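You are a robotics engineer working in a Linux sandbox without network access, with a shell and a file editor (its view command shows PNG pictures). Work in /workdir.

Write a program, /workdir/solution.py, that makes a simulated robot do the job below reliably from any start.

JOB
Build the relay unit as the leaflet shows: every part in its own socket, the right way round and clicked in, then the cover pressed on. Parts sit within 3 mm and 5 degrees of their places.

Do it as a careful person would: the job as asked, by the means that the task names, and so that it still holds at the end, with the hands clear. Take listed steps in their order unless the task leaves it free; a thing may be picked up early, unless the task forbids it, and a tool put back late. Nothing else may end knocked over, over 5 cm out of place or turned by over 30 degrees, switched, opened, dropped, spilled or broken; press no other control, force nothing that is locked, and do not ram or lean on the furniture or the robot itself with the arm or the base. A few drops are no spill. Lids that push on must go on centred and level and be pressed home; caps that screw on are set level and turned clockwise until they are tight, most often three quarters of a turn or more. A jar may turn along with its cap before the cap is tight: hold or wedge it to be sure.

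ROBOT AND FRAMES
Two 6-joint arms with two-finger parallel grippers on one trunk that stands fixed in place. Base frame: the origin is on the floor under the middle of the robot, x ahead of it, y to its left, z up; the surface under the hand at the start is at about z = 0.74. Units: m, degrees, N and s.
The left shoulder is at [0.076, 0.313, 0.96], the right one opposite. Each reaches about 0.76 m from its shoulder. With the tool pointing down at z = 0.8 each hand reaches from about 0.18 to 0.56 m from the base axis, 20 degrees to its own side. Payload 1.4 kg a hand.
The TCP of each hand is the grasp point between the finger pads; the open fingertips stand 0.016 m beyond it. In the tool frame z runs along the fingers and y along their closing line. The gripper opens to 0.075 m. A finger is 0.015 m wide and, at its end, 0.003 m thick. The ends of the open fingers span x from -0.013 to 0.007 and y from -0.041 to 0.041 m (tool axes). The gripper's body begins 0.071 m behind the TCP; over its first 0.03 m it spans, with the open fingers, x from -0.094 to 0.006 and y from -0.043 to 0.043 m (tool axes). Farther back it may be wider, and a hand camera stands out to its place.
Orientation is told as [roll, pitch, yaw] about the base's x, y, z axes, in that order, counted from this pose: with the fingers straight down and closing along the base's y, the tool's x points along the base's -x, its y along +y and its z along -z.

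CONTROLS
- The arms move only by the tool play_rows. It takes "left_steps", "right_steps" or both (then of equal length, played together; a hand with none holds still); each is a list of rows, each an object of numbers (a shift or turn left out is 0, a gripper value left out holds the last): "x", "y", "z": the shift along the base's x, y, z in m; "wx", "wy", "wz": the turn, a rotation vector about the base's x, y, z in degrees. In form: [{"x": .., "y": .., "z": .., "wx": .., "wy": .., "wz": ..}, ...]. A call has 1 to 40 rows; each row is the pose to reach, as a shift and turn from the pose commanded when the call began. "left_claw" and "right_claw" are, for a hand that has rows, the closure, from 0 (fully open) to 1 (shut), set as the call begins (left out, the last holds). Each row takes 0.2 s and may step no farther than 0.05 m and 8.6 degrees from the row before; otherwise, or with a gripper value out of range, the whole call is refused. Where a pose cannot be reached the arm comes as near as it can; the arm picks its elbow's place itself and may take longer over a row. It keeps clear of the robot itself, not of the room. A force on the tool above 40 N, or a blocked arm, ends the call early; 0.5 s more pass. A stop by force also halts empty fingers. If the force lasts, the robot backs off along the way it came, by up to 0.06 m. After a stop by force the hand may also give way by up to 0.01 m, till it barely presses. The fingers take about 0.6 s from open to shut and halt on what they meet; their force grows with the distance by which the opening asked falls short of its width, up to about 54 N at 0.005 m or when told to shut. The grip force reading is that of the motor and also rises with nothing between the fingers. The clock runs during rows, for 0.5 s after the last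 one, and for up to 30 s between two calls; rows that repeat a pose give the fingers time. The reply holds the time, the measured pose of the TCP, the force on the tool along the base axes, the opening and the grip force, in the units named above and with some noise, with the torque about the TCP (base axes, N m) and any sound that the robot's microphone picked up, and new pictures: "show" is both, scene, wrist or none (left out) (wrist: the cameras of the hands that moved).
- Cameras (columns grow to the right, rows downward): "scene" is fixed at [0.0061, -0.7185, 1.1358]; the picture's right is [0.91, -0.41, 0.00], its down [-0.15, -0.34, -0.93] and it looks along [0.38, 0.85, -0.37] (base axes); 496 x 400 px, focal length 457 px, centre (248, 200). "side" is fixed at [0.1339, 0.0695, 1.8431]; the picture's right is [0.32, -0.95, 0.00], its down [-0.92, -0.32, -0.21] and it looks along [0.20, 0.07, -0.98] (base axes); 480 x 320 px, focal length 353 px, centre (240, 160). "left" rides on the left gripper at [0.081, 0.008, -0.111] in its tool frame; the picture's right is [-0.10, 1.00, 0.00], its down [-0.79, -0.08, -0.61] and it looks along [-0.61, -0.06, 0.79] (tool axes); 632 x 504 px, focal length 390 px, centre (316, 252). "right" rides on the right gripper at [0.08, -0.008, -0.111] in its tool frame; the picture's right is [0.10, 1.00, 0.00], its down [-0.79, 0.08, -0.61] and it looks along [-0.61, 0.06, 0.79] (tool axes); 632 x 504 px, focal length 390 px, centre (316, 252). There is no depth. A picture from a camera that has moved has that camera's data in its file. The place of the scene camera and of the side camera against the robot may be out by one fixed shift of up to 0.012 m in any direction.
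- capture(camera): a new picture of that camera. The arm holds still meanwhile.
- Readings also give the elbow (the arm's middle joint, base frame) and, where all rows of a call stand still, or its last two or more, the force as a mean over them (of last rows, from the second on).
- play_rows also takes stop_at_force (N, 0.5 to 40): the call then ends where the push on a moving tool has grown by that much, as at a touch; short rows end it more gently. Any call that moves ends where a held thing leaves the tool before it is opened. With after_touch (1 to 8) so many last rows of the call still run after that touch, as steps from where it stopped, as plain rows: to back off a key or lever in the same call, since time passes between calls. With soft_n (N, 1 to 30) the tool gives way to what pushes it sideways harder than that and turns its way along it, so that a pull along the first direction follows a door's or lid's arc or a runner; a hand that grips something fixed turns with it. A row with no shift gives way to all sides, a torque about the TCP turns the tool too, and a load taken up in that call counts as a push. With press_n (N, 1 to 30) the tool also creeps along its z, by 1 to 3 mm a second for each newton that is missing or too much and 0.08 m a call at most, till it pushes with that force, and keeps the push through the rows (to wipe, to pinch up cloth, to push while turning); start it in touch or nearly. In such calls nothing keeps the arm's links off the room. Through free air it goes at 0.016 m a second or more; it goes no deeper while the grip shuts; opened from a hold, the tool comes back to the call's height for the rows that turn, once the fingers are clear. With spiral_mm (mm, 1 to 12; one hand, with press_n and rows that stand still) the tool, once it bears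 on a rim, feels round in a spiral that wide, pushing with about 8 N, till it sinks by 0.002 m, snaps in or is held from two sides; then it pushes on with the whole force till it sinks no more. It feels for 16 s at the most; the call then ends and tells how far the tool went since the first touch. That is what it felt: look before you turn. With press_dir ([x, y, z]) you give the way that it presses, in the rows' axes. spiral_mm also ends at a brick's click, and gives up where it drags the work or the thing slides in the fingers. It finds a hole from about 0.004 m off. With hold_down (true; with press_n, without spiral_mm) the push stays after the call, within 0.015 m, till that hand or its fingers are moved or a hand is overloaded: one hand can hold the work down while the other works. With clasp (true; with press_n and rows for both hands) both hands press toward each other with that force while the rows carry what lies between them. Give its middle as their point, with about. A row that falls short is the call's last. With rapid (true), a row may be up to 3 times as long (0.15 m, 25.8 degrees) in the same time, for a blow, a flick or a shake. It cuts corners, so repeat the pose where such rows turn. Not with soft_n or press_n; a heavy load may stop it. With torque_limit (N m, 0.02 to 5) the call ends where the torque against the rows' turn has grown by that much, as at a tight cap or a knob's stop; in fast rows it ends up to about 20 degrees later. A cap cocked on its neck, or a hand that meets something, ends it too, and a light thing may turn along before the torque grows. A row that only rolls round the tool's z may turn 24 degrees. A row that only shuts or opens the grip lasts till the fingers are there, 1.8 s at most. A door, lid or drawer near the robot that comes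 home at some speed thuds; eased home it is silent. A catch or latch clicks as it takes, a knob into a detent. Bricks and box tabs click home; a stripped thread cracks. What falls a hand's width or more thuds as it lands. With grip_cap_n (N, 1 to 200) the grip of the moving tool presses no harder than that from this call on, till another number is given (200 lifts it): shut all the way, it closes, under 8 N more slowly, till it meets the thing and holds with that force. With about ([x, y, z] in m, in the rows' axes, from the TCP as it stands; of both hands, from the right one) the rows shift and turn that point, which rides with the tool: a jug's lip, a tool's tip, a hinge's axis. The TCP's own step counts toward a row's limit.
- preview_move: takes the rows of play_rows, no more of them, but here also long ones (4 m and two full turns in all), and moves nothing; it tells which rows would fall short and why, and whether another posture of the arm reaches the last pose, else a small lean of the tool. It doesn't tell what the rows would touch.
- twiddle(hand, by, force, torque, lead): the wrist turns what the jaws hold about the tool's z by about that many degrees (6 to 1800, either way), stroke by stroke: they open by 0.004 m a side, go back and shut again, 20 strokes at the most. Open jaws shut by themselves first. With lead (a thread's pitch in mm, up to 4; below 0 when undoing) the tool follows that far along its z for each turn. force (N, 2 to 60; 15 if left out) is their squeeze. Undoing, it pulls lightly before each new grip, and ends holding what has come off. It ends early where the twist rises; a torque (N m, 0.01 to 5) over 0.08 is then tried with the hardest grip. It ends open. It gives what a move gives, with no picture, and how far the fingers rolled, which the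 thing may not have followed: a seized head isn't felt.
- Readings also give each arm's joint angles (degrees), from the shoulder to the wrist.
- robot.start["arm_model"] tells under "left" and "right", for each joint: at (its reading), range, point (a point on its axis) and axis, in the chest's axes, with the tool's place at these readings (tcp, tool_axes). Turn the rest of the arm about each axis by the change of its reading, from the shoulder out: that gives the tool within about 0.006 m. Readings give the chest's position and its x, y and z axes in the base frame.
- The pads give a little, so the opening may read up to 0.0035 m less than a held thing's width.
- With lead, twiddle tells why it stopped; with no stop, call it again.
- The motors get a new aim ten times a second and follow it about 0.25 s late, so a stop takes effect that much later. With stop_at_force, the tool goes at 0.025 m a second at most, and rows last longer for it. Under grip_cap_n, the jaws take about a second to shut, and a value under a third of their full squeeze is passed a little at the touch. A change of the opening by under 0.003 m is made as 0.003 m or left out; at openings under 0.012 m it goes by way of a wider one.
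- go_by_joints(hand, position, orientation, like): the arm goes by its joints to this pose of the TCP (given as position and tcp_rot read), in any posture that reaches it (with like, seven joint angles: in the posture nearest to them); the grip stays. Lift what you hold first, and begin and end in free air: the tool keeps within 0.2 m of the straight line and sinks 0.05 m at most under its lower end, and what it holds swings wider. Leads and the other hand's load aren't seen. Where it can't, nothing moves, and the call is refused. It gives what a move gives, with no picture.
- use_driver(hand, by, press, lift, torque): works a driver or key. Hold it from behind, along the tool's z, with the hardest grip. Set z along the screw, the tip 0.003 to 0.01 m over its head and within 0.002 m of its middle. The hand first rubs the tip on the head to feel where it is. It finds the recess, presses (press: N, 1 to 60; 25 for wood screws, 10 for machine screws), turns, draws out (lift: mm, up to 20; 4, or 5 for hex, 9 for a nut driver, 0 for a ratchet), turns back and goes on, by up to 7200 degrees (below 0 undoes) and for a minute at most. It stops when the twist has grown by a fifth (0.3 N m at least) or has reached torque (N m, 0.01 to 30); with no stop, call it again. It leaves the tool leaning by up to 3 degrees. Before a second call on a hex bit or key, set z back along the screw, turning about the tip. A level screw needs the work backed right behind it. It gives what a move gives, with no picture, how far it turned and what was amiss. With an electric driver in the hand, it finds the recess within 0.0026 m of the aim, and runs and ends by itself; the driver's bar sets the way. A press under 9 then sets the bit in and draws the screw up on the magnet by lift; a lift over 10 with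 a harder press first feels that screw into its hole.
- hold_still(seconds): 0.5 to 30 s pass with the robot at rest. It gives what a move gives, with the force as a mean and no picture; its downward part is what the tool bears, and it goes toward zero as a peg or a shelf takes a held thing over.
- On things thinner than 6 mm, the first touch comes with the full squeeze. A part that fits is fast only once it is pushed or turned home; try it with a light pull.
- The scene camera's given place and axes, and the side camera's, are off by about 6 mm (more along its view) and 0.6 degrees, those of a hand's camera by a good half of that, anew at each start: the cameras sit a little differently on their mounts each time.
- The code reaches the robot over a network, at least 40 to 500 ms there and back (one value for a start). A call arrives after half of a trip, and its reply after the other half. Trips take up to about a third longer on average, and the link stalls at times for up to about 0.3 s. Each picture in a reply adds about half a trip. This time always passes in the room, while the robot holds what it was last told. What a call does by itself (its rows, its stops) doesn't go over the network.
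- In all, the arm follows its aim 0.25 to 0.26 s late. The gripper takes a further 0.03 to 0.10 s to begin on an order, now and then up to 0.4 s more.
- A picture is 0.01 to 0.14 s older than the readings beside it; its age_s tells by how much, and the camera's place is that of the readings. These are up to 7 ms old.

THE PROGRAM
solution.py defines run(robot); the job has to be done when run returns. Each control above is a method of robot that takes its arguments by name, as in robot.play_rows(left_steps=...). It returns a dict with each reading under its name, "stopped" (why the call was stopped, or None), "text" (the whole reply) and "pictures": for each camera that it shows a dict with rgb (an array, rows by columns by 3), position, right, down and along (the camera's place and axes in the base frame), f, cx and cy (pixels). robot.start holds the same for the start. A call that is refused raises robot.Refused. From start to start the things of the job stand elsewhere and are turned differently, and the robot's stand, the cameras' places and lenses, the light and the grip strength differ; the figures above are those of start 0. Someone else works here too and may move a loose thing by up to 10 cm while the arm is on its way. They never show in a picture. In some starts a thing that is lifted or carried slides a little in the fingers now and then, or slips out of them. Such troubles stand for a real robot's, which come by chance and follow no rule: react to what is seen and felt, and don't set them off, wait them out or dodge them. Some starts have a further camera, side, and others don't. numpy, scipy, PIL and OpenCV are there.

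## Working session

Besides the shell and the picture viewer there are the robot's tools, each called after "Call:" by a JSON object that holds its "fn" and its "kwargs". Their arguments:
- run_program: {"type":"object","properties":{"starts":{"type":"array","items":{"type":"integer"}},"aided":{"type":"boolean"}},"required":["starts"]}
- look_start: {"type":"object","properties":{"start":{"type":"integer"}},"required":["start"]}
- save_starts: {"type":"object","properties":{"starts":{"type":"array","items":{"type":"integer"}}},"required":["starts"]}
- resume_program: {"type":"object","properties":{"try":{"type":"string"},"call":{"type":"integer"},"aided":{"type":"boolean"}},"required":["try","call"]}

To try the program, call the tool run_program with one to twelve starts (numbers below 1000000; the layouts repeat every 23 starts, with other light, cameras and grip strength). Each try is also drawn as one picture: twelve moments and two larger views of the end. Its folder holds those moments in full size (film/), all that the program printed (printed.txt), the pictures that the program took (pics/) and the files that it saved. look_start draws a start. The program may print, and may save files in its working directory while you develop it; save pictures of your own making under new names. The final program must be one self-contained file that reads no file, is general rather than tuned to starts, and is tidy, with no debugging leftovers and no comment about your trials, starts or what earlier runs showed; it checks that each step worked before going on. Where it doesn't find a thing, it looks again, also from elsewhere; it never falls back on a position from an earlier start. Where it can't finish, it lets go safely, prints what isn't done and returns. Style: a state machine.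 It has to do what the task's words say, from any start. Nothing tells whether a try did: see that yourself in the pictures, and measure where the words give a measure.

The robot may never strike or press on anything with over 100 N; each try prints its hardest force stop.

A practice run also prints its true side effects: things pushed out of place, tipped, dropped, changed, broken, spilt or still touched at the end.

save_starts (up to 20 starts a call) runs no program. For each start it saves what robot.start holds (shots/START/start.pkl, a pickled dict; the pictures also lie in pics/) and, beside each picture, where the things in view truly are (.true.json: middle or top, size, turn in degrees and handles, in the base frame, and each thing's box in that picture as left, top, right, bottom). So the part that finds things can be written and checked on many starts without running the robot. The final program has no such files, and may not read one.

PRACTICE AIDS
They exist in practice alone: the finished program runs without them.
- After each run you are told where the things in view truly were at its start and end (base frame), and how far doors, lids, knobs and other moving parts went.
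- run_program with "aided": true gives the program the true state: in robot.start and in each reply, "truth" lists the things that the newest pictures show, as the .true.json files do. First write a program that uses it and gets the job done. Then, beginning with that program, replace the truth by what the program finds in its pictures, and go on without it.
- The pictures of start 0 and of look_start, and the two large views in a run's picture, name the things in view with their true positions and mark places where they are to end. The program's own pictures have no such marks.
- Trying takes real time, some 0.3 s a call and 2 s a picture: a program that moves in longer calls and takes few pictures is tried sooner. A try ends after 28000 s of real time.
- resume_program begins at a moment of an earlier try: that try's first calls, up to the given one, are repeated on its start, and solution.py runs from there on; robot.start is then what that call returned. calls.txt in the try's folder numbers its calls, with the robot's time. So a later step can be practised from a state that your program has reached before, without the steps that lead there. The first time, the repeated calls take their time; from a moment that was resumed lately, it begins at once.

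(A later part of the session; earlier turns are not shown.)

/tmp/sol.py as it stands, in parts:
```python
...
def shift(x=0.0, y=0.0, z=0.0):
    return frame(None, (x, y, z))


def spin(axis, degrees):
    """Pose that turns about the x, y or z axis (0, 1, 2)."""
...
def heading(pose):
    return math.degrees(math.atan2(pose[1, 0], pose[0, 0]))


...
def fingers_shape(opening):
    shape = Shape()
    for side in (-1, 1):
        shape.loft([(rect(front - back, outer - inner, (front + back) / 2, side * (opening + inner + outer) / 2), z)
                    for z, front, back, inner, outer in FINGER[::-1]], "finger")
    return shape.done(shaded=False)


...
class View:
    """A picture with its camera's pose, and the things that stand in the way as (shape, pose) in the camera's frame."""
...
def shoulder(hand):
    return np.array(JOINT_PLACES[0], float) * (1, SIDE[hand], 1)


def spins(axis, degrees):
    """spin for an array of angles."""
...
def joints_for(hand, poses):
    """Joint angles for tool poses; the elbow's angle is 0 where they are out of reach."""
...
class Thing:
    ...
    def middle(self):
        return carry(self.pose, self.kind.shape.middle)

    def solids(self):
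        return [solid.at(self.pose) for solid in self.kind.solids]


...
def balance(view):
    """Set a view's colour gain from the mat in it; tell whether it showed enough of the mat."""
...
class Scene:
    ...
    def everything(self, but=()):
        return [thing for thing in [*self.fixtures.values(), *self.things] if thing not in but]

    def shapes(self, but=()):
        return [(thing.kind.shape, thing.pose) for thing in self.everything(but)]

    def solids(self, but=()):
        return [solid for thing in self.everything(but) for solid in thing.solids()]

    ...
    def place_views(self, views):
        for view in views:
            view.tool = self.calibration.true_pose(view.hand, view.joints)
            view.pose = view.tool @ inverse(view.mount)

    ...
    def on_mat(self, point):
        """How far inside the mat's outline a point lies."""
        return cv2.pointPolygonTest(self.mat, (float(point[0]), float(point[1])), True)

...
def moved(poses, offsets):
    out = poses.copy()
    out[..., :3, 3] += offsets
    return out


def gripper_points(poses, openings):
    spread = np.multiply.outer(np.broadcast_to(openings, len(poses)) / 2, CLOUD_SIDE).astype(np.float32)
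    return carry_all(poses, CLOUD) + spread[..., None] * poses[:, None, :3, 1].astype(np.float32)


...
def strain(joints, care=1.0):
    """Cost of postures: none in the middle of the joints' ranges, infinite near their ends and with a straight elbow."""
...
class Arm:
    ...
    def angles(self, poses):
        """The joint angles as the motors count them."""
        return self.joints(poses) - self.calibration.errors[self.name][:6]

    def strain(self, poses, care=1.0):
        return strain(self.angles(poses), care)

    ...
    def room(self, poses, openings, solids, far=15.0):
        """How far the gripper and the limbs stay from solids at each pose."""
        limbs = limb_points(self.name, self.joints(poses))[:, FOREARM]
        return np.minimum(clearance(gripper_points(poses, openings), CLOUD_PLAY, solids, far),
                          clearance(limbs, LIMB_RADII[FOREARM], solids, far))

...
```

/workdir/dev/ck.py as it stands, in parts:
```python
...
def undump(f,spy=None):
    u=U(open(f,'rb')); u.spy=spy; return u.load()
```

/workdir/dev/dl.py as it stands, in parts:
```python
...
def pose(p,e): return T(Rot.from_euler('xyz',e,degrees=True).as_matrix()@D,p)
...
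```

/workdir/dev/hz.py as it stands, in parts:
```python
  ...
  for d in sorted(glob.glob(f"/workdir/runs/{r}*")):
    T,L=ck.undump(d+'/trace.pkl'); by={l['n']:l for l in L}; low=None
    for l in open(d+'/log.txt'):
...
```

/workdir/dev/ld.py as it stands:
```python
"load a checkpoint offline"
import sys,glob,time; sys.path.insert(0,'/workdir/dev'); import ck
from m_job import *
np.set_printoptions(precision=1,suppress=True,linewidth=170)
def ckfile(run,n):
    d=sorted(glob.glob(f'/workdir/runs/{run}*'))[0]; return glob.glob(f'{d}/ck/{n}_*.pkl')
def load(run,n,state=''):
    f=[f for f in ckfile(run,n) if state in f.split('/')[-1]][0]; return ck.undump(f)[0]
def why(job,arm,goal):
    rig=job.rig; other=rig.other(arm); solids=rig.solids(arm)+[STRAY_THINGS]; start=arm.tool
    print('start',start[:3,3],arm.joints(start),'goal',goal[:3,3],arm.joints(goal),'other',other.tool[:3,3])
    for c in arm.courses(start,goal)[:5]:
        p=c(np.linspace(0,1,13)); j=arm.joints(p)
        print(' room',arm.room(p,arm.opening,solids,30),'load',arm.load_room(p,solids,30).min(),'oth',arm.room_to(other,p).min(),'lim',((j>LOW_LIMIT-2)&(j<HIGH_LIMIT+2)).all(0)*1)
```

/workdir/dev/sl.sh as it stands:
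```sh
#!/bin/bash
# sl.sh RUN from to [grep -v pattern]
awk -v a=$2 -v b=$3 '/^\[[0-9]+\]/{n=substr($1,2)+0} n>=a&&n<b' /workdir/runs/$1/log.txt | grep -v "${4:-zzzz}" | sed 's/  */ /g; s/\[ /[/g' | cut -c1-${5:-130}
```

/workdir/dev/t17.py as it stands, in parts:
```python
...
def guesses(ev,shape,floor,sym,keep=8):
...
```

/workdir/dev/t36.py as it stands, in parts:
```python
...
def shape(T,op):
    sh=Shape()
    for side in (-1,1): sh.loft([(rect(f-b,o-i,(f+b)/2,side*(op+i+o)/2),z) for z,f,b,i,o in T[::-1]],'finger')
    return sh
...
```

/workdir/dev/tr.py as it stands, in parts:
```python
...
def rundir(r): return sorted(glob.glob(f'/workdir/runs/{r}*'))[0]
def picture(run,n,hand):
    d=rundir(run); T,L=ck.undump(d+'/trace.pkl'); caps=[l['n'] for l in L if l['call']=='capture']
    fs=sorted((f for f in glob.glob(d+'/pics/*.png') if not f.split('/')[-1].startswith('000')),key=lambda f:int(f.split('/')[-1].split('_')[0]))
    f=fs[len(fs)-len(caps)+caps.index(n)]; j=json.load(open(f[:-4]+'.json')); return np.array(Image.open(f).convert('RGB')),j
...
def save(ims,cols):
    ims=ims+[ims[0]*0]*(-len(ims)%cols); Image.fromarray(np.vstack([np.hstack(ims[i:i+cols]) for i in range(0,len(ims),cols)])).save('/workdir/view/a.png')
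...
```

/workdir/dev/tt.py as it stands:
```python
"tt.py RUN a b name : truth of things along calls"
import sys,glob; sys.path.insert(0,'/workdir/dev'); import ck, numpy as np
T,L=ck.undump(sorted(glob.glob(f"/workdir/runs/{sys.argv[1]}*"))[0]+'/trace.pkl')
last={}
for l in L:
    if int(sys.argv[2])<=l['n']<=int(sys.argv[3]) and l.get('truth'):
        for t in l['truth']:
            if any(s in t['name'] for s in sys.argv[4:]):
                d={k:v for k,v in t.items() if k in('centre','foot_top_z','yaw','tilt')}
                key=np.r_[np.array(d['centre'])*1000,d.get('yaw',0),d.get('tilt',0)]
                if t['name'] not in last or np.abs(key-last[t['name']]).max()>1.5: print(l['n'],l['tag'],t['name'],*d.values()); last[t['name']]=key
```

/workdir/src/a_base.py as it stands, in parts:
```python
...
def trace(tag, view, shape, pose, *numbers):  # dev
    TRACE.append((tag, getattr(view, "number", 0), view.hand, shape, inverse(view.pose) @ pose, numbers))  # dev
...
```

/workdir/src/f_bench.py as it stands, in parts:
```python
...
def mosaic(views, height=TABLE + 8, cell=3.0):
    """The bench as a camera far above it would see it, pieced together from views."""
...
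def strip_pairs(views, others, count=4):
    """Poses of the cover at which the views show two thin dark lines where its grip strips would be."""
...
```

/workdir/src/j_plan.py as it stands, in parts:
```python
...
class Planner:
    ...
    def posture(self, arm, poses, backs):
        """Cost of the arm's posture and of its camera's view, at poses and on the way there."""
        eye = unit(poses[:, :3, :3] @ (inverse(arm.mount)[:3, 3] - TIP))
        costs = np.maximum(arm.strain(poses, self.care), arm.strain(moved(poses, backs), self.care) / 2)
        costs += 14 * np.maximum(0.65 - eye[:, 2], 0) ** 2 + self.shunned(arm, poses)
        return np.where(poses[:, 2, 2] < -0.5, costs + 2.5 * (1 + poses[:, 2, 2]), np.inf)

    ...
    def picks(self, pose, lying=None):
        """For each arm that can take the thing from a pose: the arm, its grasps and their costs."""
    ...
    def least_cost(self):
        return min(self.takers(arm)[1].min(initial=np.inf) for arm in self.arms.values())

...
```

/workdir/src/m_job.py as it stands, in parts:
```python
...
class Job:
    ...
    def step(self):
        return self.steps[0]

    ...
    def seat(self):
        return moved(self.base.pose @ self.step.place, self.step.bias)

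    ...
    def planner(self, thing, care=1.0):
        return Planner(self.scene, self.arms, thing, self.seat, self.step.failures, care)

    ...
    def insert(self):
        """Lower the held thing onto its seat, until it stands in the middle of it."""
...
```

View /workdir/view/a.png

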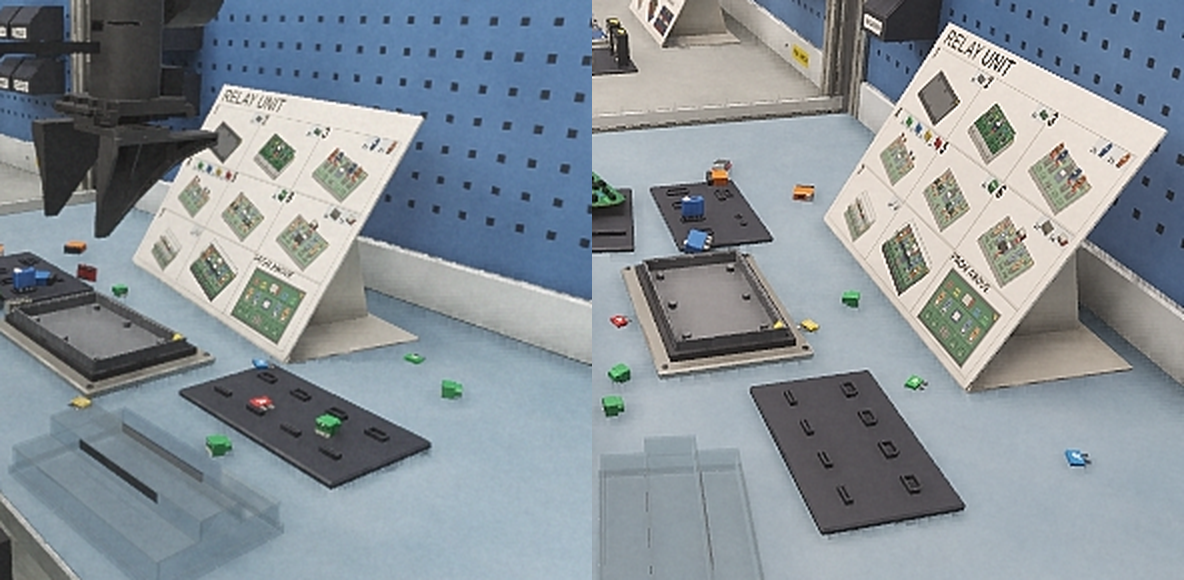

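```bash
cd /workdir; cat > /tmp/t.py <<'EOF'
import sys; sys.path.insert(0,'/workdir/dev')
from ld import *
job=load('033_start4',453,'drag'); th=job.thing; pl=job.planner(th)
arm=job.arms['right']; x,y,_=th.middle-shoulder('right')
for t in job.scene.everything([th]):
    if t.middle[1]<0 and t.middle[0]>450: print(t.kind.name,t.middle)
for tilt in (36,40,44,48,52,56):
  o=[]
  for roll in (-112,-84,-56,-28,0,56):
    t=spin(2,math.degrees(math.atan2(y,x)))@spin(1,180-tilt)@spin(2,roll); t=t[None]
    t=moved(t,-np.c_[(t[:,:3,:3]@TIP)[:,:2],gripper_points(t,0)[:,CLOUD[:,2]>12,2].min(1)]); p=moved(t,th.middle+(10,0,1))
    w=min(job.scene.everything([th]),key=lambda q:arm.room(p,0,q.solids(),8.0)[0])
    o.append(f'{arm.room(p,0,FURNITURE,8.0)[0]:.0f}/{arm.room(p,0,w.solids(),8.0)[0]:.0f}{w.kind.name[:3]}')
  print(tilt,arm.angles(p)[0],o)
EOF
python /tmp/t.py; sed -n 1,200p src/b_shape.py | grep -n "class Solid" -A62
```

```text
nest [485.6 -13.1 752.3]
right tray [ 542.9 -277.   746.4]
terminal block [ 539.9 -318.9  755.4]
terminal block [ 716.  -327.2  746.8]
unit [485.7 -12.7 776.7]
36 [ 2.4 90.3 -0.1 40.5  1.1 55.2] ['3/-55lea', '3/-60lea', '3/-54lea', '3/-64lea', '3/-36lea', '3/-15lea']
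40 [ 2.3 91.2 -0.1 35.5  1.3 55.3] ['2/-51lea', '3/-58lea', '3/-52lea', '3/-62lea', '3/-34lea', '3/-14lea']
44 [ 2.3 92.4 -0.1 30.4  1.5 55.4] ['-6/-49lea', '3/-56lea', '3/-51lea', '3/-61lea', '3/-32lea', '3/-12lea']
48 [ 2.2 93.7 -0.1 25.1  1.7 55.6] ['-14/-46lea', '3/-54lea', '3/-49lea', '-6/-57lea', '-6/-29lea', '3/-11lea']
52 [ 2.2 86.  32.4 10.1  1.9 55.8] ['-22/-44lea', '2/-52lea', '3/-48lea', '-17/-52lea', '-17/-27lea', '3/-10lea']
56 [ 2.1 82.1 43.7 -1.3  2.1 55.9] ['-29/-42lea', '-5/-50lea', '-7/-46lea', '-27/-48lea', '-27/-25lea', '-7/-11lea']
95:class Solid:
96-    """A convex body for collision checks, given by the four corners of its foot and the four of its top."""
97-
98-    SIDES = np.array([(0, 3, 2, 1), (4, 5, 6, 7), (0, 1, 5, 4), (1, 2, 6, 5), (2, 3, 7, 6), (3, 0, 4, 7)])
99-
100-    def __init__(self, corners):
101-        self.corners = corners
102-        sides = corners[self.SIDES]
103-        self.normals = unit(np.cross(sides[:, 2] - sides[:, 0], sides[:, 3] - sides[:, 1]))
104-        self.offsets = (sides * self.normals[:, None]).sum(2).max(1)
105-        self.low, self.high = corners.min(0), corners.max(0)
106-
107-    def at(self, pose):
108-        return Solid(carry(pose, self.corners))
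109-
110-    def distance(self, points):
111-        """A lower bound of the distance of points from the body; inside it is below 0."""
112-        return (self.normals @ points.T - self.offsets[:, None]).max(0)
113-
114-    def skin(self, spacing):
115-        """Points on its surface."""
116-        counts = [math.ceil(max(np.linalg.norm(self.corners[a] - self.corners[b]) for a, b in pairs) / spacing) + 1
117-                  for pairs in (((0, 1), (4, 5)), ((0, 3), (4, 7)), ((0, 4), (2, 6)))]
118-        grid = np.array(list(itertools.product(*(np.linspace(0, 1, count) for count in counts))))
119-        u, v, w = grid[((grid == 0) | (grid == 1)).any(1)].T
120-        ring = np.c_[(1 - u) * (1 - v), u * (1 - v), u * v, (1 - u) * v]
121-        return np.c_[ring * (1 - w)[:, None], ring * w[:, None]] @ self.corners
122-
123-
124-def taper(foot, low, top, high):
125-    return Solid(np.r_[np.c_[foot, np.full(4, low)], np.c_[top, np.full(4, high)]])
126-
127-
128-def box(width, depth, low, high, x=0.0, y=0.0):
129-    return taper(rect(width, depth, x, y), low, rect(width, depth, x, y), high)
130-
131-
132-def fence(outer, inner, low, high):
133-    """Four walls between two rectangles, each given by its width and depth."""
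134-    (a, b), (c, d) = outer, inner
135-    return ([box((a - c) / 2, b, low, high, side * (a + c) / 4) for side in (-1, 1)]
136-            + [box(a, (b - d) / 2, low, high, 0, side * (b + d) / 4) for side in (-1, 1)])
137-
138-
139-def clearance(points, slack, solids, far=15.0):
140-    """For each set of points: how far the nearest, less its slack, stays from the solids (far at the most)."""
141-    count, size = points.shape[:2]
142-    flat, slack = points.reshape(-1, 3), np.broadcast_to(slack, (count, size)).ravel()
143-    least = np.full(count, far)
144-    lows, highs = np.ascontiguousarray(flat.T - (slack + far)), np.ascontiguousarray(flat.T + (slack + far))
145-    low, high = lows.min(1, initial=1e9), highs.max(1, initial=-1e9)
146-    for solid in solids:
147-        if (solid.low < high).all() and (solid.high > low).all():
148-            near = np.nonzero((lows[0] < solid.high[0]) & (highs[0] > solid.low[0]) & (lows[2] < solid.high[2]))[0]
149-            near = near[(lows[1, near] < solid.high[1]) & (highs[1, near] > solid.low[1])]
150-            np.minimum.at(least, near // size, solid.distance(flat[near]) - slack[near])
151-    return least
```

```bash
cd /workdir; cat > /tmp/t.py <<'EOF'
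import sys; sys.path.insert(0,'/workdir/dev')
from ld import *
job=load('033_start4',453,'drag'); th=job.thing; pl=job.planner(th)
arm=job.arms['right']; x,y,_=th.middle-shoulder('right')
lea=job.scene.fixtures['leaflet']; rest=job.scene.solids([th,lea])
for back,h in((16,3),(0,5)):
 for az in (0,10,20,30,40,50):
  grid=np.array(list(itertools.product([az],range(20,66,2),range(-160,161,10))))
  t=spins(2,math.degrees(math.atan2(y,x))+grid[:,0])@spins(1,180-grid[:,1])@spins(2,grid[:,2])
  t=moved(t,-np.c_[(t[:,:3,:3]@TIP)[:,:2],gripper_points(t,0)[:,CLOUD[:,2]>12,2].min(1)]); p=moved(t,th.middle*(1,1,0)+(back,0,740+h))
  ok=np.isfinite(arm.strain(p,.3))&np.isfinite(arm.strain(moved(p,12*UP),.3))&(arm.room(p,0,FURNITURE,8.0)>1.5)
  if ok.any():
    r=arm.room(p[ok],0,lea.solids(),30.); r2=arm.room(p[ok],0,rest,30.); i=np.minimum(r,r2).argmax(); print(back,az,ok.sum(),grid[ok][i],r[i],r2[i],arm.angles(p[ok][i]))
EOF
python /tmp/t.py
```

```text
16 0 14 [ 0 52 60] -16.26714392686631 13.592397595825446 [ 2.  90.2 24.3 14.   2.1 59.6]
16 10 12 [ 10  54 -60] -36.84198916083719 22.96034742716313 [  7.3  83.3  40.    3.3   6.  -62.9]
16 20 12 [ 20  54 -60] -23.234931908530143 19.60417514454616 [  4.9  83.3  39.5   5.3  15.9 -70.6]
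16 30 6 [ 30  54 -60] -7.634197084249955 14.996104999548834 [  2.6  86.8  31.5  12.9  25.4 -79.1]
0 0 53 [ 0 50 50] -5.53370942694017 0.5707498788909788 [ 2.5 83.4 35.1 11.9  1.6 49.9]
0 10 46 [10 54 70] 4.105103526532645 7.5806771872357785 [-0.6 83.2 41.1  3.2 12.3 62.1]
0 20 31 [ 20  54 -60] -18.854369221365907 26.491804397739315 [  5.   77.   52.4  -1.3  15.8 -70.5]
0 30 21 [ 30  54 -60] -4.307610031165801 28.068834577070106 [  2.6  79.   47.5   4.8  25.4 -79. ]
0 40 8 [ 40  54 -60] 3.313291127918305 18.336545245109164 [  0.3  84.5  34.7  17.   34.3 -88.9]
```

```bash
cd /workdir; python dev/tt.py 033_start8 0 760 "blue fuse" cover | head -12;  python dev/tr.py 033_start8 461 467 475 484 z=320 m=70 c=4; dev/sl.sh 033_start8 449 500 | cut -c1-150 | head -40
```

```text
1 survey blue fuse [0.349, -0.078, 0.749] 142.0 90 [0.74, 0.759]
1 survey clear cover [0.311, -0.272, 0.763] -112.0 0 [0.74, 0.786]
269 pick clear cover [0.308, -0.275, 0.763] -112.0 0 [0.74, 0.786]
271 pick clear cover [0.307, -0.277, 0.763] -111.0 0 [0.74, 0.786]
274 pick clear cover [0.302, -0.283, 0.763] -111.0 0 [0.74, 0.786]
275 pick clear cover [0.293, -0.291, 0.763] -110.0 0 [0.74, 0.786]
476 drag blue fuse [0.35, -0.078, 0.749] 176.0 90 [0.74, 0.759]
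477 drag blue fuse [0.357, -0.083, 0.749] 178.0 90 [0.74, 0.759]
478 drag blue fuse [0.365, -0.088, 0.749] -179.0 90 [0.74, 0.759]
492 drag blue fuse [0.357, -0.092, 0.749] 151.0 90 [0.74, 0.759]
493 drag blue fuse [0.354, -0.094, 0.749] 73.0 90 [0.74, 0.759]
494 drag blue fuse [0.354, -0.095, 0.749] 71.0 90 [0.74, 0.759]
[449] 478s release yellow fuse
[452] 479s choose blue fuse
[452] 479s inspect blue fuse
 first 112.27 0.86 [-1. -0. -0.] [338.6 -76.7 749.5]
 review 91.77 0.78 [-1. 0. 0.]
 review 173.64 0.85 [-1. 0. -0.]
 review 187.79 0.80 [-1. -0. -0.]
[467] 495s pick blue fuse
[467] 495s drag blue fuse
 drag right tilt 0.00 [22.6 -8.2 0. ] [-15.7 5.7 -6.4] [47.6 35.8 112.9 30.5 -0.2 -78.5]
 thing blue fuse 0.83 [-0.2 -1.9 0.9 0.3 0. 0.9]
 dragged [-0.3 -0.6 1.7] [17.4 -7.6 -1.9]
[480] 502s choose blue fuse
[480] 502s inspect blue fuse
 first 11.73 0.88 [-1. 0. -0.] [356.5 -87.8 749.5]
 review 318.04 0.88 [-1. 0. -0.]
[484] 509s pick blue fuse
[484] 509s drag blue fuse
 drag left tilt 0.00 [-22.6 -8.2 0. ] [15.2 5.5 -6.5] [-46.5 62. 63.1 54.8 1. -95.1]
 thing blue fuse 0.83 [0.2 2.8 -1. -0.1 0.5 -0. ]
 dragged [-2.4 2.8 0.4] [-17.2 -7.9 0.5]
[495] 515s choose blue fuse
[495] 515s inspect blue fuse
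 first 133.01 0.85 [-1. -0. -0.] [345. -94.1 749.5]
 review 377.73 0.89 [-1. 0. -0.]
```

View /workdir/view/a.png

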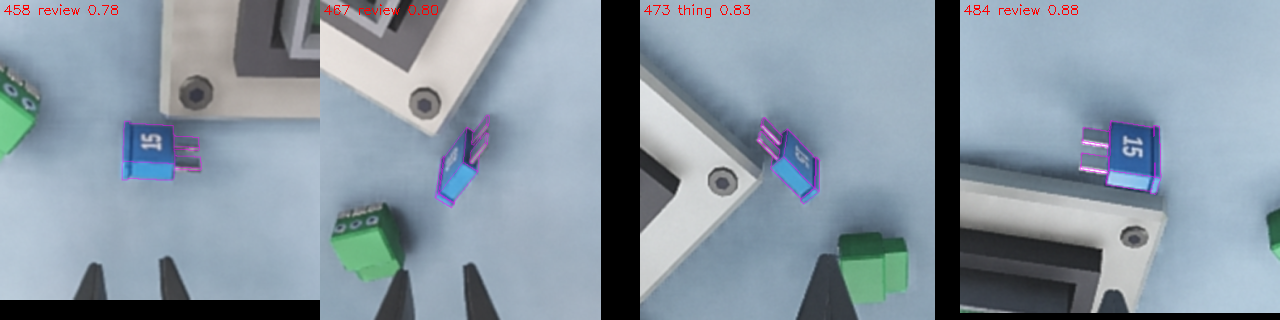

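```bash
cd /workdir; cat > /tmp/t.py <<'EOF'
import sys; sys.path.insert(0,'/workdir/dev')
from ld import *
job=load('033_start8',467,'pick'); th=job.thing; pl=job.planner(th)
print(pl.least_cost(),job.step.detours,len(job.step.failures)); st=pl.picks(th.pose)
for arm,g,c in st: print(arm.name,len(c),c.min())
for t in job.scene.everything([th]): print(t.kind.name,t.middle)
print(job.seat[:3,3])
for arm in job.arms.values():
    g=pl.grasps; 
    for tw in th.kind.twins:
        p=pl.seat@tw@g.pose; c=pl.posture(arm,p,28*UP); ok=np.isfinite(c); print(arm.name,ok.sum(),[round(arm.room(p[ok],g.width[ok],t.solids(),8.).max(),1) for t in job.scene.everything([th])])
EOF
python /tmp/t.py; dev/sl.sh 033_start8 255 285 | cut -c1-150 | head -30
```

```text
inf 0 0
left 52 0.7124295428150036
right 83 0.5663126110476112
nest [423.1  51.1 753.4]
left tray [487.5 314.8 746.1]
right tray [ 488.8 -214.4  745.7]
rest [294.5 342.1 748. ]
leaflet [722.3  55.  876. ]
cover [ 809.4 -430.8  777.7]
green fuse [ 509.2 -371.4  750.1]
terminal block [ 607.9 -259.5  746.8]
terminal block [ 431.4 -187.7  757.8]
terminal block [324.2  11.7 749.5]
radio module [587.  312.4 747.2]
terminal block [298.7 -70.3 746.8]
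unit [423.2  50.9 777.9]
heat sink [411.6 -64.9 750.1]
heat sink [ 429.3 -143.7  757.5]
heat sink [445.7  23.1 770.8]
[462.2  10.1 762.9]
left 190 [np.float64(8.0), np.float64(8.0), np.float64(8.0), np.float64(8.0), np.float64(8.0), np.float64(8.0), np.float64(8.0), np.float64(8.0), np.float64(8.0), np.float64(8.0), np.float64(8.0), np.float64(8.0), np.float64(8.0), np.float64(8.0), np.float64(8.0), np.float64(1.5)]
left 190 [np.float64(8.0), np.float64(8.0), np.float64(8.0), np.float64(8.0), np.float64(8.0), np.float64(8.0), np.float64(8.0), np.float64(8.0), np.float64(8.0), np.float64(8.0), np.float64(8.0), np.float64(8.0), np.float64(8.0), np.float64(8.0), np.float64(8.0), np.float64(1.5)]
right 105 [np.float64(8.0), np.float64(8.0), np.float64(8.0), np.float64(8.0), np.float64(8.0), np.float64(8.0), np.float64(8.0), np.float64(8.0), np.float64(8.0), np.float64(8.0), np.float64(8.0), np.float64(8.0), np.float64(8.0), np.float64(8.0), np.float64(8.0), np.float64(5.2)]
right 105 [np.float64(8.0), np.float64(8.0), np.float64(8.0), np.float64(8.0), np.float64(8.0), np.float64(8.0), np.float64(8.0), np.float64(8.0), np.float64(8.0), np.float64(8.0), np.float64(8.0), np.float64(8.0), np.float64(8.0), np.float64(8.0), np.float64(8.0), np.float64(5.2)]
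[258] 321s choose orange relay
[258] 321s inspect orange relay
 first 263.89 0.91 [1. -0. -0.] [357.2 -151.7 747. ]
[261] 325s pick orange relay
 plan right hand over 2.92 tilt 0.00 grasp 0.34 29.30 0.00
 thing orange relay 0.91 [0.6 1.1 -0.1 0.1 0.4 -0.6]
 thing orange relay 0.91 [0.4 -0.1 0.3 0. 0.6 -0.8]
 close in 14 [-2.3 -2.2 -5.7] 3.19 0.62
 thing orange relay 0.91 [-0. -0.2 0.1 -0.1 0.7 -0.6]
 close in 14 [-2.9 -3.2 -2.8] 4.30 0.74
 thing orange relay 0.91 [0.1 -0.3 -0.5 -0.1 0.5 -0.5]
 close in 14 [-0.2 -2.2 -1.6] 2.23 0.49
 thing orange relay 0.90 [-0.1 0.1 0.3 0.1 0.5 -0.8]
 close in 14 [0.9 -0.8 -0.3] 1.17 0.35
 down [4.8 5.7 8. ] 0.00
 down [4.4 0.7 -3.4] 0.00
 gripped 28.00 of 29.30 off [-1.9 -10.7 2.9 2. -0.2 -0.4]
[277] 338s hold orange relay
 held 0.89 [0.2 0.3 0.2 0.8 -0.5 -0.2]
 plan right hand over 2.46
[278] 339s hand_over orange relay
 meet l False 259 0.75 [-1.1 -3.3 2.1]
 meet r False 22 0.91 [-0.6 1.4 -4.7]
 meet r True 397 0.88 [0. 0. -0.4]
 meet l True 187 0.86 [-0.8 0.4 -0.3]
 meet l False 260 0.78 [-1. -1.1 0.8]
 meet r False 87 0.89 [0.3 1.2 -2.4]
 meet r True 372 0.87 [-0. -0.1 0.5]
 meet l True 219 0.86 [-0.2 0.1 0.2]
 close in 22 [2.2 -2.2 0.1] 2.18 0.77
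```

```bash
cd /workdir; cat src/g_parts.py; sed -n 104,132p src/f_bench.py
```

```text
from f_bench import *

# ----------------------------------------------------------------------------- recognising the small parts

# For paints without a colour: least and most brightness, play in tint (fixed and by brightness), weight.
NEUTRAL = {"black": (0, 78, 14, 0.0, 0.6), "white": (115, 300, 4, 0.11, 0.5), "metal": (50, 300, 4, 0.2, 0.3),
           "fin": (70, 300, 4, 0.16, 0.4), "shade": (0, 170, 6, 0.16, 0.4)}


def soft(x):
    return 0.5 + 0.5 * np.tanh(x / 2)


def grey_and_tint(rgb):
    """Brightness and the two components of colour."""
    red, green, blue = np.moveaxis(np.asarray(rgb, np.float32), -1, 0)
    return (red + green + blue) / 3, (2 * red - green - blue) * 0.408, (green - blue) * 0.707


def likeness(rgb, paint):
    """How much colours look like a paint in some light, from 0 to 1."""
    grey, u, v = grey_and_tint(rgb)
    if paint in NEUTRAL:
        low, high, play, share, _ = NEUTRAL[paint]
        tint = (u * u + v * v) / (play + share * grey) ** 2
        return soft((grey - low + 20) / 10) * soft((high - grey) / 10) * np.exp(-0.5 * tint)
    level, a, b = grey_and_tint(PAINT[paint])
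    size = math.hypot(a, b)
    along, across = (u * a + v * b) / size, (v * a - u * b) / size
    if paint == "orange":
        across = across - np.clip(across, 0, 0.55 * soft((grey - 150) / 8) * np.abs(along))
    return np.exp(-0.5 * (across / (4 + 0.17 * np.abs(along))) ** 2) * soft((along - 8 - 0.3 * grey * size / level) / 4)


def expected_paints(view, things, window):
    """Number in PAINT of the paint that known things show at each pixel: -1 for none, -2 behind a blocker."""
    back, names = inverse(view.pose), list(PAINT)
    table = [names.index(paint) for shape, _ in things for paint in shape.paints]
    table += [-2] * sum(len(shape.paints) for shape, _ in view.blockers) + [-1]
    return np.array(table)[view.draw([(shape, back @ pose) for shape, pose in things] + view.blockers, window, 1)]


def widen(mask, by):
    return cv2.dilate(mask.astype(np.uint8), np.ones((2 * by + 1, 2 * by + 1), np.uint8)) > 0


class Evidence:
    """For each pixel round a spot of a view: how much more it looks like a paint than like the known things there."""

    def __init__(self, view, middle, radius, things):
        distance = np.linalg.norm(middle - view.pose[:3, 3])
        self.view = view = view.shrunk(max(1, round(view.focal * radius / distance / 30)))
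        self.area = (view.focal / max(carry(inverse(view.pose), middle)[2], 30.0)) ** 2
        self.spot, reach = view.project(middle), 1.7 * radius * math.sqrt(self.area) + 3
        low, high = np.clip([self.spot - reach, self.spot + reach], 0, view.size).astype(int)
        self.window, self.maps = (*low, *high), {}
        self.valid = (high - low > reach).all()
        if not self.valid:
            return
        self.rgb = view.smooth[low[1]:high[1], low[0]:high[0]] / view.gain.astype(np.float32)
        paints = expected_paints(view, things, self.window)
        self.free = ~widen(paints == -2, 1)
        rows, columns = np.indices(paints.shape)
        outside = np.hypot(columns + low[0] - self.spot[0], rows + low[1] - self.spot[1]) > 0.62 * reach
        self.usual = np.zeros(paints.shape, np.float32)
        self.shown = (self.free & ~outside).sum() / (math.pi * (0.62 * reach) ** 2)
        self.odd = ((paints == -1) & outside & (self.rgb[..., 2] < 1.1 * self.rgb[..., 0])).sum() / outside.sum()
        for paint in np.unique(paints[self.free]):
            own = (paints == paint) & self.free
            samples, near = self.rgb[own & outside], widen(own, 2)
            if len(samples) < 5:
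                samples = np.array([MAT if paint < 0 else list(PAINT.values())[paint]], np.float32)
            self.usual[near] = np.maximum(self.usual[near], self.alike(self.rgb[near], samples[::len(samples) // 24 + 1] + 1))

    @staticmethod
    def alike(colours, samples):
        """How well colours pass for the samples, in the same light or in a shadow."""
        dots, powers = colours @ samples.T, (samples ** 2).sum(1)
        scale = np.clip(dots / powers, 0.6, 1.08)
        gaps = (colours ** 2).sum(1, keepdims=True) - 2 * scale * dots + scale ** 2 * powers
        return np.minimum(1, 3 * (np.exp(-0.5 * gaps / 6 ** 2) * np.minimum(scale, 1) ** 3).mean(1))

    def of(self, paint):
        if paint not in self.maps:
            weight = NEUTRAL[paint][-1] if paint in NEUTRAL else 0.6
            self.maps[paint] = (np.log((weight * likeness(self.rgb, paint) + 0.03) / (self.usual + 0.03)) - 0.4) * self.free
        return self.maps[paint]

    def layers(self, shape, pose, fine):
        """The shape's paints, and for each the share of every pixel that it covers."""
        paints = list(dict.fromkeys(shape.paints))
        faces = self.view.draw([(shape, inverse(self.view.pose) @ pose)], self.window, fine)
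        table = np.eye(len(paints) + 1, len(paints), dtype=np.float32)[[paints.index(p) for p in shape.paints] + [-1]]
        return paints, cv2.resize(table[faces], self.free.shape[::-1], interpolation=cv2.INTER_AREA)

    def score(self, shape, pose):
        """Evidence for a shape at a pose, in square mm."""
        paints, layers = self.layers(shape, pose, 2)
        return sum((self.of(paint) * layers[..., i]).sum() for i, paint in enumerate(paints)) / self.area

    def slide(self, shape, pose):
        """The best score over level shifts of a shape, and the pose that has it."""
        paints, layers = self.layers(shape, pose, 1)
        left, top, width, height = cv2.boundingRect((layers.sum(2) > 0).astype(np.uint8))
        if width == 0:
            return -1e9, pose
        field = np.dstack([self.of(paint) for paint in paints]).astype(np.float32)
        scores = cv2.matchTemplate(field, layers[top:top + height, left:left + width], cv2.TM_CCORR)
        _, score, _, spot = cv2.minMaxLoc(scores)
        middle = carry(pose, shape.middle)
        moved = self.view.ground(self.view.project(middle) + spot - (left, top), middle[2])
        return score / self.area, shift(*moved - middle) @ pose


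def distinct(tried, count, degrees):
    """The best few of some (score, pose) pairs that differ in their turn."""
    kept = []
    for score, pose in sorted(tried, key=lambda pair: -pair[0]):
        if len(kept) < count and all(apart(pose, other)[1] > degrees for _, other in kept):
            kept.append((score, pose))
    return kept


def lying_poses(kind, evidence, floor, closely):
    """The likeliest ways in which a part lies at the evidence's spot; closely, it may also lean on something."""
    shape = kind.shape

    def attempt(rot):
        middle = evidence.view.ground(evidence.spot, floor - ((shape.points - shape.middle) @ rot[2]).min())
        return evidence.slide(shape, frame(rot, middle - rot @ shape.middle))

    def climb(best, axes, degrees):
        steps = [spin(axis, sign * degrees)[:3, :3] for axis in axes for sign in (-1, 1)]
        return max([best] + [attempt(step @ best[1][:3, :3]) for step in steps], key=lambda pair: pair[0])

    turns = [(spin(2, yaw) @ face)[:3, :3] for number, face in enumerate(RESTING[:6 if len(kind.twins) == 1 else 4])
             for yaw in range(0, 360 // (len(kind.twins) if number < 2 else 1), 20)]
    flat = [climb(pair, [2], 7) for pair in distinct(map(attempt, turns), 12 if closely else 3, 25)]
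    if not closely:
        return [pose for _, pose in flat]
    leaning = [max([attempt(pose[:3, :3] @ spin(axis, angle)[:3, :3]) for axis in range(3) if abs(pose[2, axis]) < 0.5
                    for angle in (-35, -18, 18, 35)], key=lambda pair: pair[0]) for _, pose in flat]
    leaning = [climb(climb(pair, range(3), 9), range(3), 5) for pair in distinct(leaning, 6, 20)]
    return [pose for _, pose in distinct(flat, 6, 20) + distinct(leaning, 5, 20)]


def about_middle(kind, pose, mm, degrees):
    """Covariance of a pose whose middle and turn are known to these deviations along and about the base's axes."""
    level = step_map(shift(*-carry(pose, kind.shape.middle)) @ pose)
    return level @ np.linalg.inv(stiffness(mm, degrees)) @ level.T


class Guess:
    """One way of explaining a part: its kind, its pose with covariance, and its evidence from the views so far."""

    def __init__(self, kind, pose, doubt):
        self.kind, self.pose, self.doubt = kind, pose, doubt
        self.score, self.latest, self.quality = 0.0, 0.0, 0.0

    def same(self, other):
        return self.kind is other.kind and any(apart(self.pose @ twin, other.pose)[1] < 15 for twin in self.kind.twins)

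    def follow(self, view, evidence, error, slide):
        """Take in a view whose camera is known to error mm."""
        shape = self.kind.shape
        doubt = self.doubt + about_middle(self.kind, self.pose, error, 0.4 * error)
        starts = [self.pose, evidence.slide(shape, self.pose)[1]] if slide else [self.pose]
        starts = starts[:1] if apart(starts[0], starts[-1])[0] < 1.5 else starts
        fits = [fit_pose(shape, start, [view], (6, 3, 2), self.pose, np.linalg.inv(doubt)) for start in starts]
        scores = [evidence.score(shape, fit.pose) + EDGE_WORTH * self.kind.radius * (fit.quality - 0.7) for fit in fits]
        fit = fits[int(np.argmax(scores))]
        self.pose, self.quality, self.latest = fit.pose, fit.quality, max(scores)
        self.score += self.latest
        self.doubt = np.linalg.inv(np.linalg.inv(doubt) + fit.info / 4)
        return self


EDGE_WORTH = 60.0
def strip_pairs(views, others, count=4):
    """Poses of the cover at which the views show two thin dark lines where its grip strips would be."""
    cell = 2.0
    plan = mosaic(views, TABLE + 40, cell)
    lines = cv2.morphologyEx(np.log(plan.smooth.mean(2) + 20), cv2.MORPH_BLACKHAT, np.ones((7, 7)))
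    things = [(shape, inverse(plan.pose) @ pose) for shape, pose in others]
    taken = cv2.dilate((plan.draw(things, (0, 0, *plan.size), 1) >= 0).astype(np.uint8), np.ones((9, 9)))
    lines = np.minimum(lines, 0.2) * (taken == 0) * plan.covered
    lines, found = np.pad(lines.astype(np.float32), 40), []
    for angle in range(0, 180, 3):
        pose = shift(500, 50, TABLE) @ spin(2, angle)
        sums = []
        for y in (-22.6, 22.6):
            ends = plan.project(carry(pose, [(-50, y, 40), (50, y, 40)])) - plan.project(carry(pose, (0, 0, 40)))
            sums.append(np.mean([lines[40 + row:row - 40, 40 + column:column - 40]
                                 for column, row in np.round(np.linspace(*ends, 17)).astype(int)], 0))
        _, score, _, spot = cv2.minMaxLoc(cv2.blur(np.minimum(*sums), (2, 2)))
        found.append((score, shift(*plan.ground(spot, TABLE + 40)[:2], TABLE) @ spin(2, angle)))
    poses = []
    for _, pose in sorted(found, key=lambda pair: -pair[0]):
        if len(poses) < count and all(apart(pose, other)[0] > 20 for other in poses):
            poses.append(pose)
    return poses


def strips_shown(view, pose):
    """How well a view shows the cover's strips: best whole, near and from the side."""
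    x, y, z = carry(inverse(pose), view.pose[:3, 3]) - (0, 0, 40)
    return share_seen(view, COVER.shape, pose) ** 4 * min(abs(y) - 20, z) / (x * x + y * y + z * z)
```

```bash
cd /workdir; cat > dev/ph.py <<'EOF'
"ph.py RUN : compare the scene's things with the truth at each choose"
import sys,re; sys.path.insert(0,'/workdir/dev')
from ld import *
for d in sorted(glob.glob(f'/workdir/runs/{sys.argv[1]}*')):
    T,L=ck.undump(d+'/trace.pkl'); del T; seen=set(); print(d.split('/')[-1])
    fs=sorted((int(f.split('/')[-1].split('_')[0]),f) for f in glob.glob(d+'/ck/*_choose.pkl'))
    for i,(n,f) in enumerate(fs[:40]):
        job=ck.undump(f)[0]; tr=[t for l in L if l['n']<=n and l.get('truth') for t in l['truth']]
        for t in job.scene.things:
            if t.kind.name=='unit': continue
            c=[np.linalg.norm(np.array(q['centre'][:2])*1e3-t.middle[:2]) for q in tr if t.kind.name in q['name']]
            key=(t.kind.name,*np.round(t.middle[:2]/10))
            if min(c,default=999)>30 and key not in seen:
                seen.add(key); g=t.guesses[0] if hasattr(t,'guesses') else None
                print('  ',n,'phantom',t.kind.name,t.middle,g and f'q{g.quality:.2f} s{g.score:.0f} l{g.latest:.0f}')
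            elif t.kind is SINK and key not in seen: seen.add(key); g=t.guesses[0]; print('  ',n,'true sink',t.middle,f'q{g.quality:.2f} s{g.score:.0f} l{g.latest:.0f}')
        if i==0:
            import collections; c=collections.Counter(s.kind.name for s in job.steps); c.subtract(t.kind.name for t in job.scene.things); print('   missing',[k for k,v in c.items() if v>0])
EOF
python dev/ph.py 033
```

```text
033_start1
   32 true sink [577.7 146.2 750. ] q0.80 s982 l982
   missing []
033_start10
   31 true sink [762.3 364.5 750. ] q0.68 s563 l563
   missing []
033_start11
   32 phantom orange relay [497.8 340.7 756.7] q0.77 s149 l149
   32 phantom red fuse [485.6 328.1 757.4] q0.73 s90 l90
   32 true sink [298.2 -63.5 751.3] q0.66 s1389 l1389
   missing ['radio module']
033_start4
   31 true sink [456.5 129.6 750. ] q0.79 s701 l701
   missing []
033_start5
   31 true sink [657.4 251.1 750. ] q0.75 s312 l312
   missing []
033_start6
   32 true sink [585.3  65.3 750.1] q0.62 s930 l930
   32 phantom red fuse [622.7 248.1 745.9] q0.76 s623 l623
   32 phantom heat sink [418.3 136.2 751.7] q0.85 s173 l173
   missing ['radio module']
   166 phantom red fuse [628.8 248.3 746.6] q0.74 s352 l352
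   800 phantom heat sink [392.   48.1 750.4] q0.80 s109 l109
   893 phantom heat sink [386.4  42.1 758.8] q0.84 s177 l177
   893 phantom heat sink [341.8 106.6 758. ] q0.87 s222 l222
   999 phantom heat sink [476.8 -15.6 778. ] q0.78 s26 l26
   999 phantom heat sink [333.6 195.7 767. ] q0.76 s24 l24
   1324 phantom heat sink [423.7 309.2 751.3] q0.67 s0 l0
   1584 phantom heat sink [630.  241.9 759.9] q0.70 s22 l22
   1650 phantom yellow fuse [ 646.1 -172.3  804.1] q0.86 s101 l101
   1780 phantom blue fuse [472.7   1.7 805.3] q0.79 s660 l660
033_start8
   31 phantom cover [ 809.4 -430.8  777.7] None
   missing ['heat sink']
   319 phantom heat sink [411.6 -64.9 750.1] q0.81 s134 l134
   319 phantom heat sink [ 429.3 -143.7  757.5] q0.75 s4 l4
   399 phantom heat sink [445.7  23.1 770.8] q0.72 s3 l3
   512 phantom heat sink [488.3 -37.9 749.5] q0.79 s102 l102
033_start9
   31 phantom terminal block [ 567.7 -231.2  755.8] q0.85 s1269 l1269
   31 true sink [365.2 162.5 748.4] q0.82 s1658 l1658
   31 phantom terminal block [ 701.1 -320.8  746.8] q0.88 s1022 l1022
   31 phantom blue fuse [ 726.6 -214.8  742.4] q0.80 s465 l465
   31 phantom red fuse [ 775.6 -279.2  742.4] q0.84 s460 l460
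   31 phantom red fuse [677.2 364.4 745.2] q0.80 s618 l618
   31 phantom orange relay [749.8 455.2 746.6] q0.91 s2150 l2150
   missing ['radio module']
```

```bash
cd /workdir; cat > dev/sv.py <<'EOF'
"survey views of a run, offline"
import sys; sys.path.insert(0,'/workdir/dev')
from ld import *
import tr,json
from PIL import Image
def view_at(run,job,n,L=None):
    L=L or ck.undump(tr.rundir(run)+'/trace.pkl')[1]
    rgb,j=tr.picture(run,n,None); cap=[l for l in L if l['n']==n][0]; arm=copy.copy(job.arms[cap['kw']['camera']])
    r=[l for l in L if l['n']<n and l['call']!='capture'][-1]; name=arm.name
    roll,pitch,yaw=r[name+'_tcp_rot']; reading=shift(*1000*np.array(r[name+'_position']))@spin(2,yaw)@spin(1,pitch)@spin(0,roll)@spin(1,180)
    v=View(dict(rgb=rgb,f=j['f'],cx=j['cx'],cy=j['cy']),None); v.hand,v.mount,v.joints,v.number=name,arm.mount,joints_for(name,reading),n
    v.blockers=[(fingers_shape(round(2000*r[name+'_opening'])/2),arm.mount),(PALM,arm.mount)]; job.scene.place_views([v])
    if not balance(v): v.gain=arm.gain
    return v
def survey(run):
    n=min(int(f.split('/')[-1].split('_')[0]) for f in glob.glob(tr.rundir(run)+'/ck/*_choose.pkl')); job=load(run,n,'choose')
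    L=ck.undump(tr.rundir(run)+'/trace.pkl')[1]
    return job,[view_at(run,job,l['n'],L) for l in L if l['call']=='capture' and l['n']<=n],L
def show(ims,f='a'): Image.fromarray(np.hstack([np.clip(i,0,255).astype(np.uint8) for i in ims])).save(f'/workdir/view/{f}.png')
EOF
cat > /tmp/t.py <<'EOF'
import sys; sys.path.insert(0,'/workdir/dev')
from sv import *
job,views,L=survey('033_start8')
plan=mosaic(views,TABLE+40,2.0); 
others=job.scene.shapes([t for t in job.scene.things if t.kind is COVER or t.kind.small])
for p in strip_pairs(views,others): print(p[:2,3],heading(p),job.scene.on_mat(p[:2,3]))
a=cv2.resize(plan.rgb,None,fx=1.4,fy=1.4); vs=np.vstack([cv2.resize(views[i].rgb,(316,252)) for i in (1,2)]); a=cv2.resize(a,(int(a.shape[1]*504/a.shape[0]),504)); show([a,vs])
j9,_,L9=survey('033_start9'); print(j9.scene.calibration.errors, j9.scene.fixtures['nest'].pose[:3,3]); 
EOF
python /tmp/t.py; python dev/tt.py 033_start9 0 90 "relay board" | tail -3; sed -n 1,50p src/f_bench.py
```

```text
[ 657. -599.] 171.0 -6.288294932718201
[ 811. -407.] 93.0 44.068134921549806
[ 811. -429.] 87.0 43.06916638133951
[ 633. -597.] 3.0000000000000004 -3.9135847966357993
{'left': array([ 2.5,  0.1,  0.1, -0.1,  0.9, -0.3,  0. ,  0. , -0. , -0.3,  0. ,  0. ,  0.6, -1.3,  0.1,  0.2,  0.1,  0. ,  0.1, -0.2,  0.1, -0.2, -0. ,  0.1]), 'right': array([ 2.4,  0. , -0.4, -5.1, -0.5,  1.3,  0. , -0. , -0.1,  0.3, -0. ,  0. , -0.6,  1.2, -0.3,  0.2,  0.3,  0. , -0.1, -0.3,  0.1, -0.3, -0. ,  0.1])} [541.   71.  739.9]
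75 insert relay board [0.533, 0.046, 0.791] -89.0 2 [0.773, 0.808]
77 insert relay board [0.533, 0.049, 0.779] -89.0 3 [0.761, 0.797]
79 push relay board [0.533, 0.05, 0.776] -90.0 1 [0.761, 0.791]
from e_arm import *

# ----------------------------------------------------------------------------- finding the large things

MAT = np.array([160.0, 185.0, 205.0])


def mosaic(views, height=TABLE + 8, cell=3.0):
    """The bench as a camera far above it would see it, pieced together from views."""
    size = (round(1440 / cell), round(720 / cell))
    above = shift(500, 50, height + 10000) @ spin(2, -90) @ spin(0, 180)
    camera = {"rgb": np.zeros(size[::-1] + (3,), np.uint8), "f": 10000 / cell, "cx": size[0] / 2, "cy": size[1] / 2}
    points = View(camera, above).ground(np.stack(np.meshgrid(*map(np.arange, size)), -1), height)
    total, weights = np.tile(MAT * 1e-4, size[::-1] + (1,)), np.full(size[::-1], 1e-4)
    for view in views:
        local = carry(inverse(view.pose), points)
        x, y = np.moveaxis(view.flatten(local), -1, 0)
        distance = np.linalg.norm(local, axis=2)
        weight = ((view.pose[2, 3] - height) / distance) ** 6 * (local[..., 2] > 50)
        weight *= cv2.remap(view.free(), x.astype(np.float32), y.astype(np.float32), cv2.INTER_NEAREST)
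        colours = sample(view.smooth, x, y)
        bluish = (weight > 0.02) & (colours[..., 2] > 1.08 * colours[..., 0]) & (colours[..., 1] > 100)
        if bluish.sum() > 200:
            total += colours * (MAT / np.median(colours[bluish], 0) * weight[..., None])
            weights += weight
    camera["rgb"] = np.clip(total / weights[..., None], 0, 255).astype(np.uint8)
    plan = View(camera, above)
    plan.covered = weights > 0.002
    return plan


def greenness(rgb):
    return np.clip(rgb[..., 1] - np.maximum(rgb[..., 0], rgb[..., 2]), 0, 25)


def search_mosaic(plan, shape, near, radius, headings, tone=np.asarray):
    """The level pose, within radius of near, at which a shape looks most like the mosaic, and how much it does."""
    best = (-1.0, shift(*near))
    for angle in headings:
        pose = shift(near[0], near[1], near[2]) @ spin(2, angle)
        sketch = Sketch(plan, shape, pose, 1, False)
        if sketch.window is None:
            continue
        template = tone(sketch.drawn[..., :3] + (1 - sketch.drawn[..., 3:] / 255) * MAT.astype(np.float32))
        left, top, right, bottom = sketch.window
        play = round(radius / 10000 * plan.focal)
        padded = cv2.copyMakeBorder(tone(plan.smooth), *[play] * 4, cv2.BORDER_REPLICATE)
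        scores = cv2.matchTemplate(padded[top:bottom + 2 * play, left:right + 2 * play], template, cv2.TM_CCOEFF_NORMED)
        _, score, _, spot = cv2.minMaxLoc(scores)
        if score > best[0]:
```

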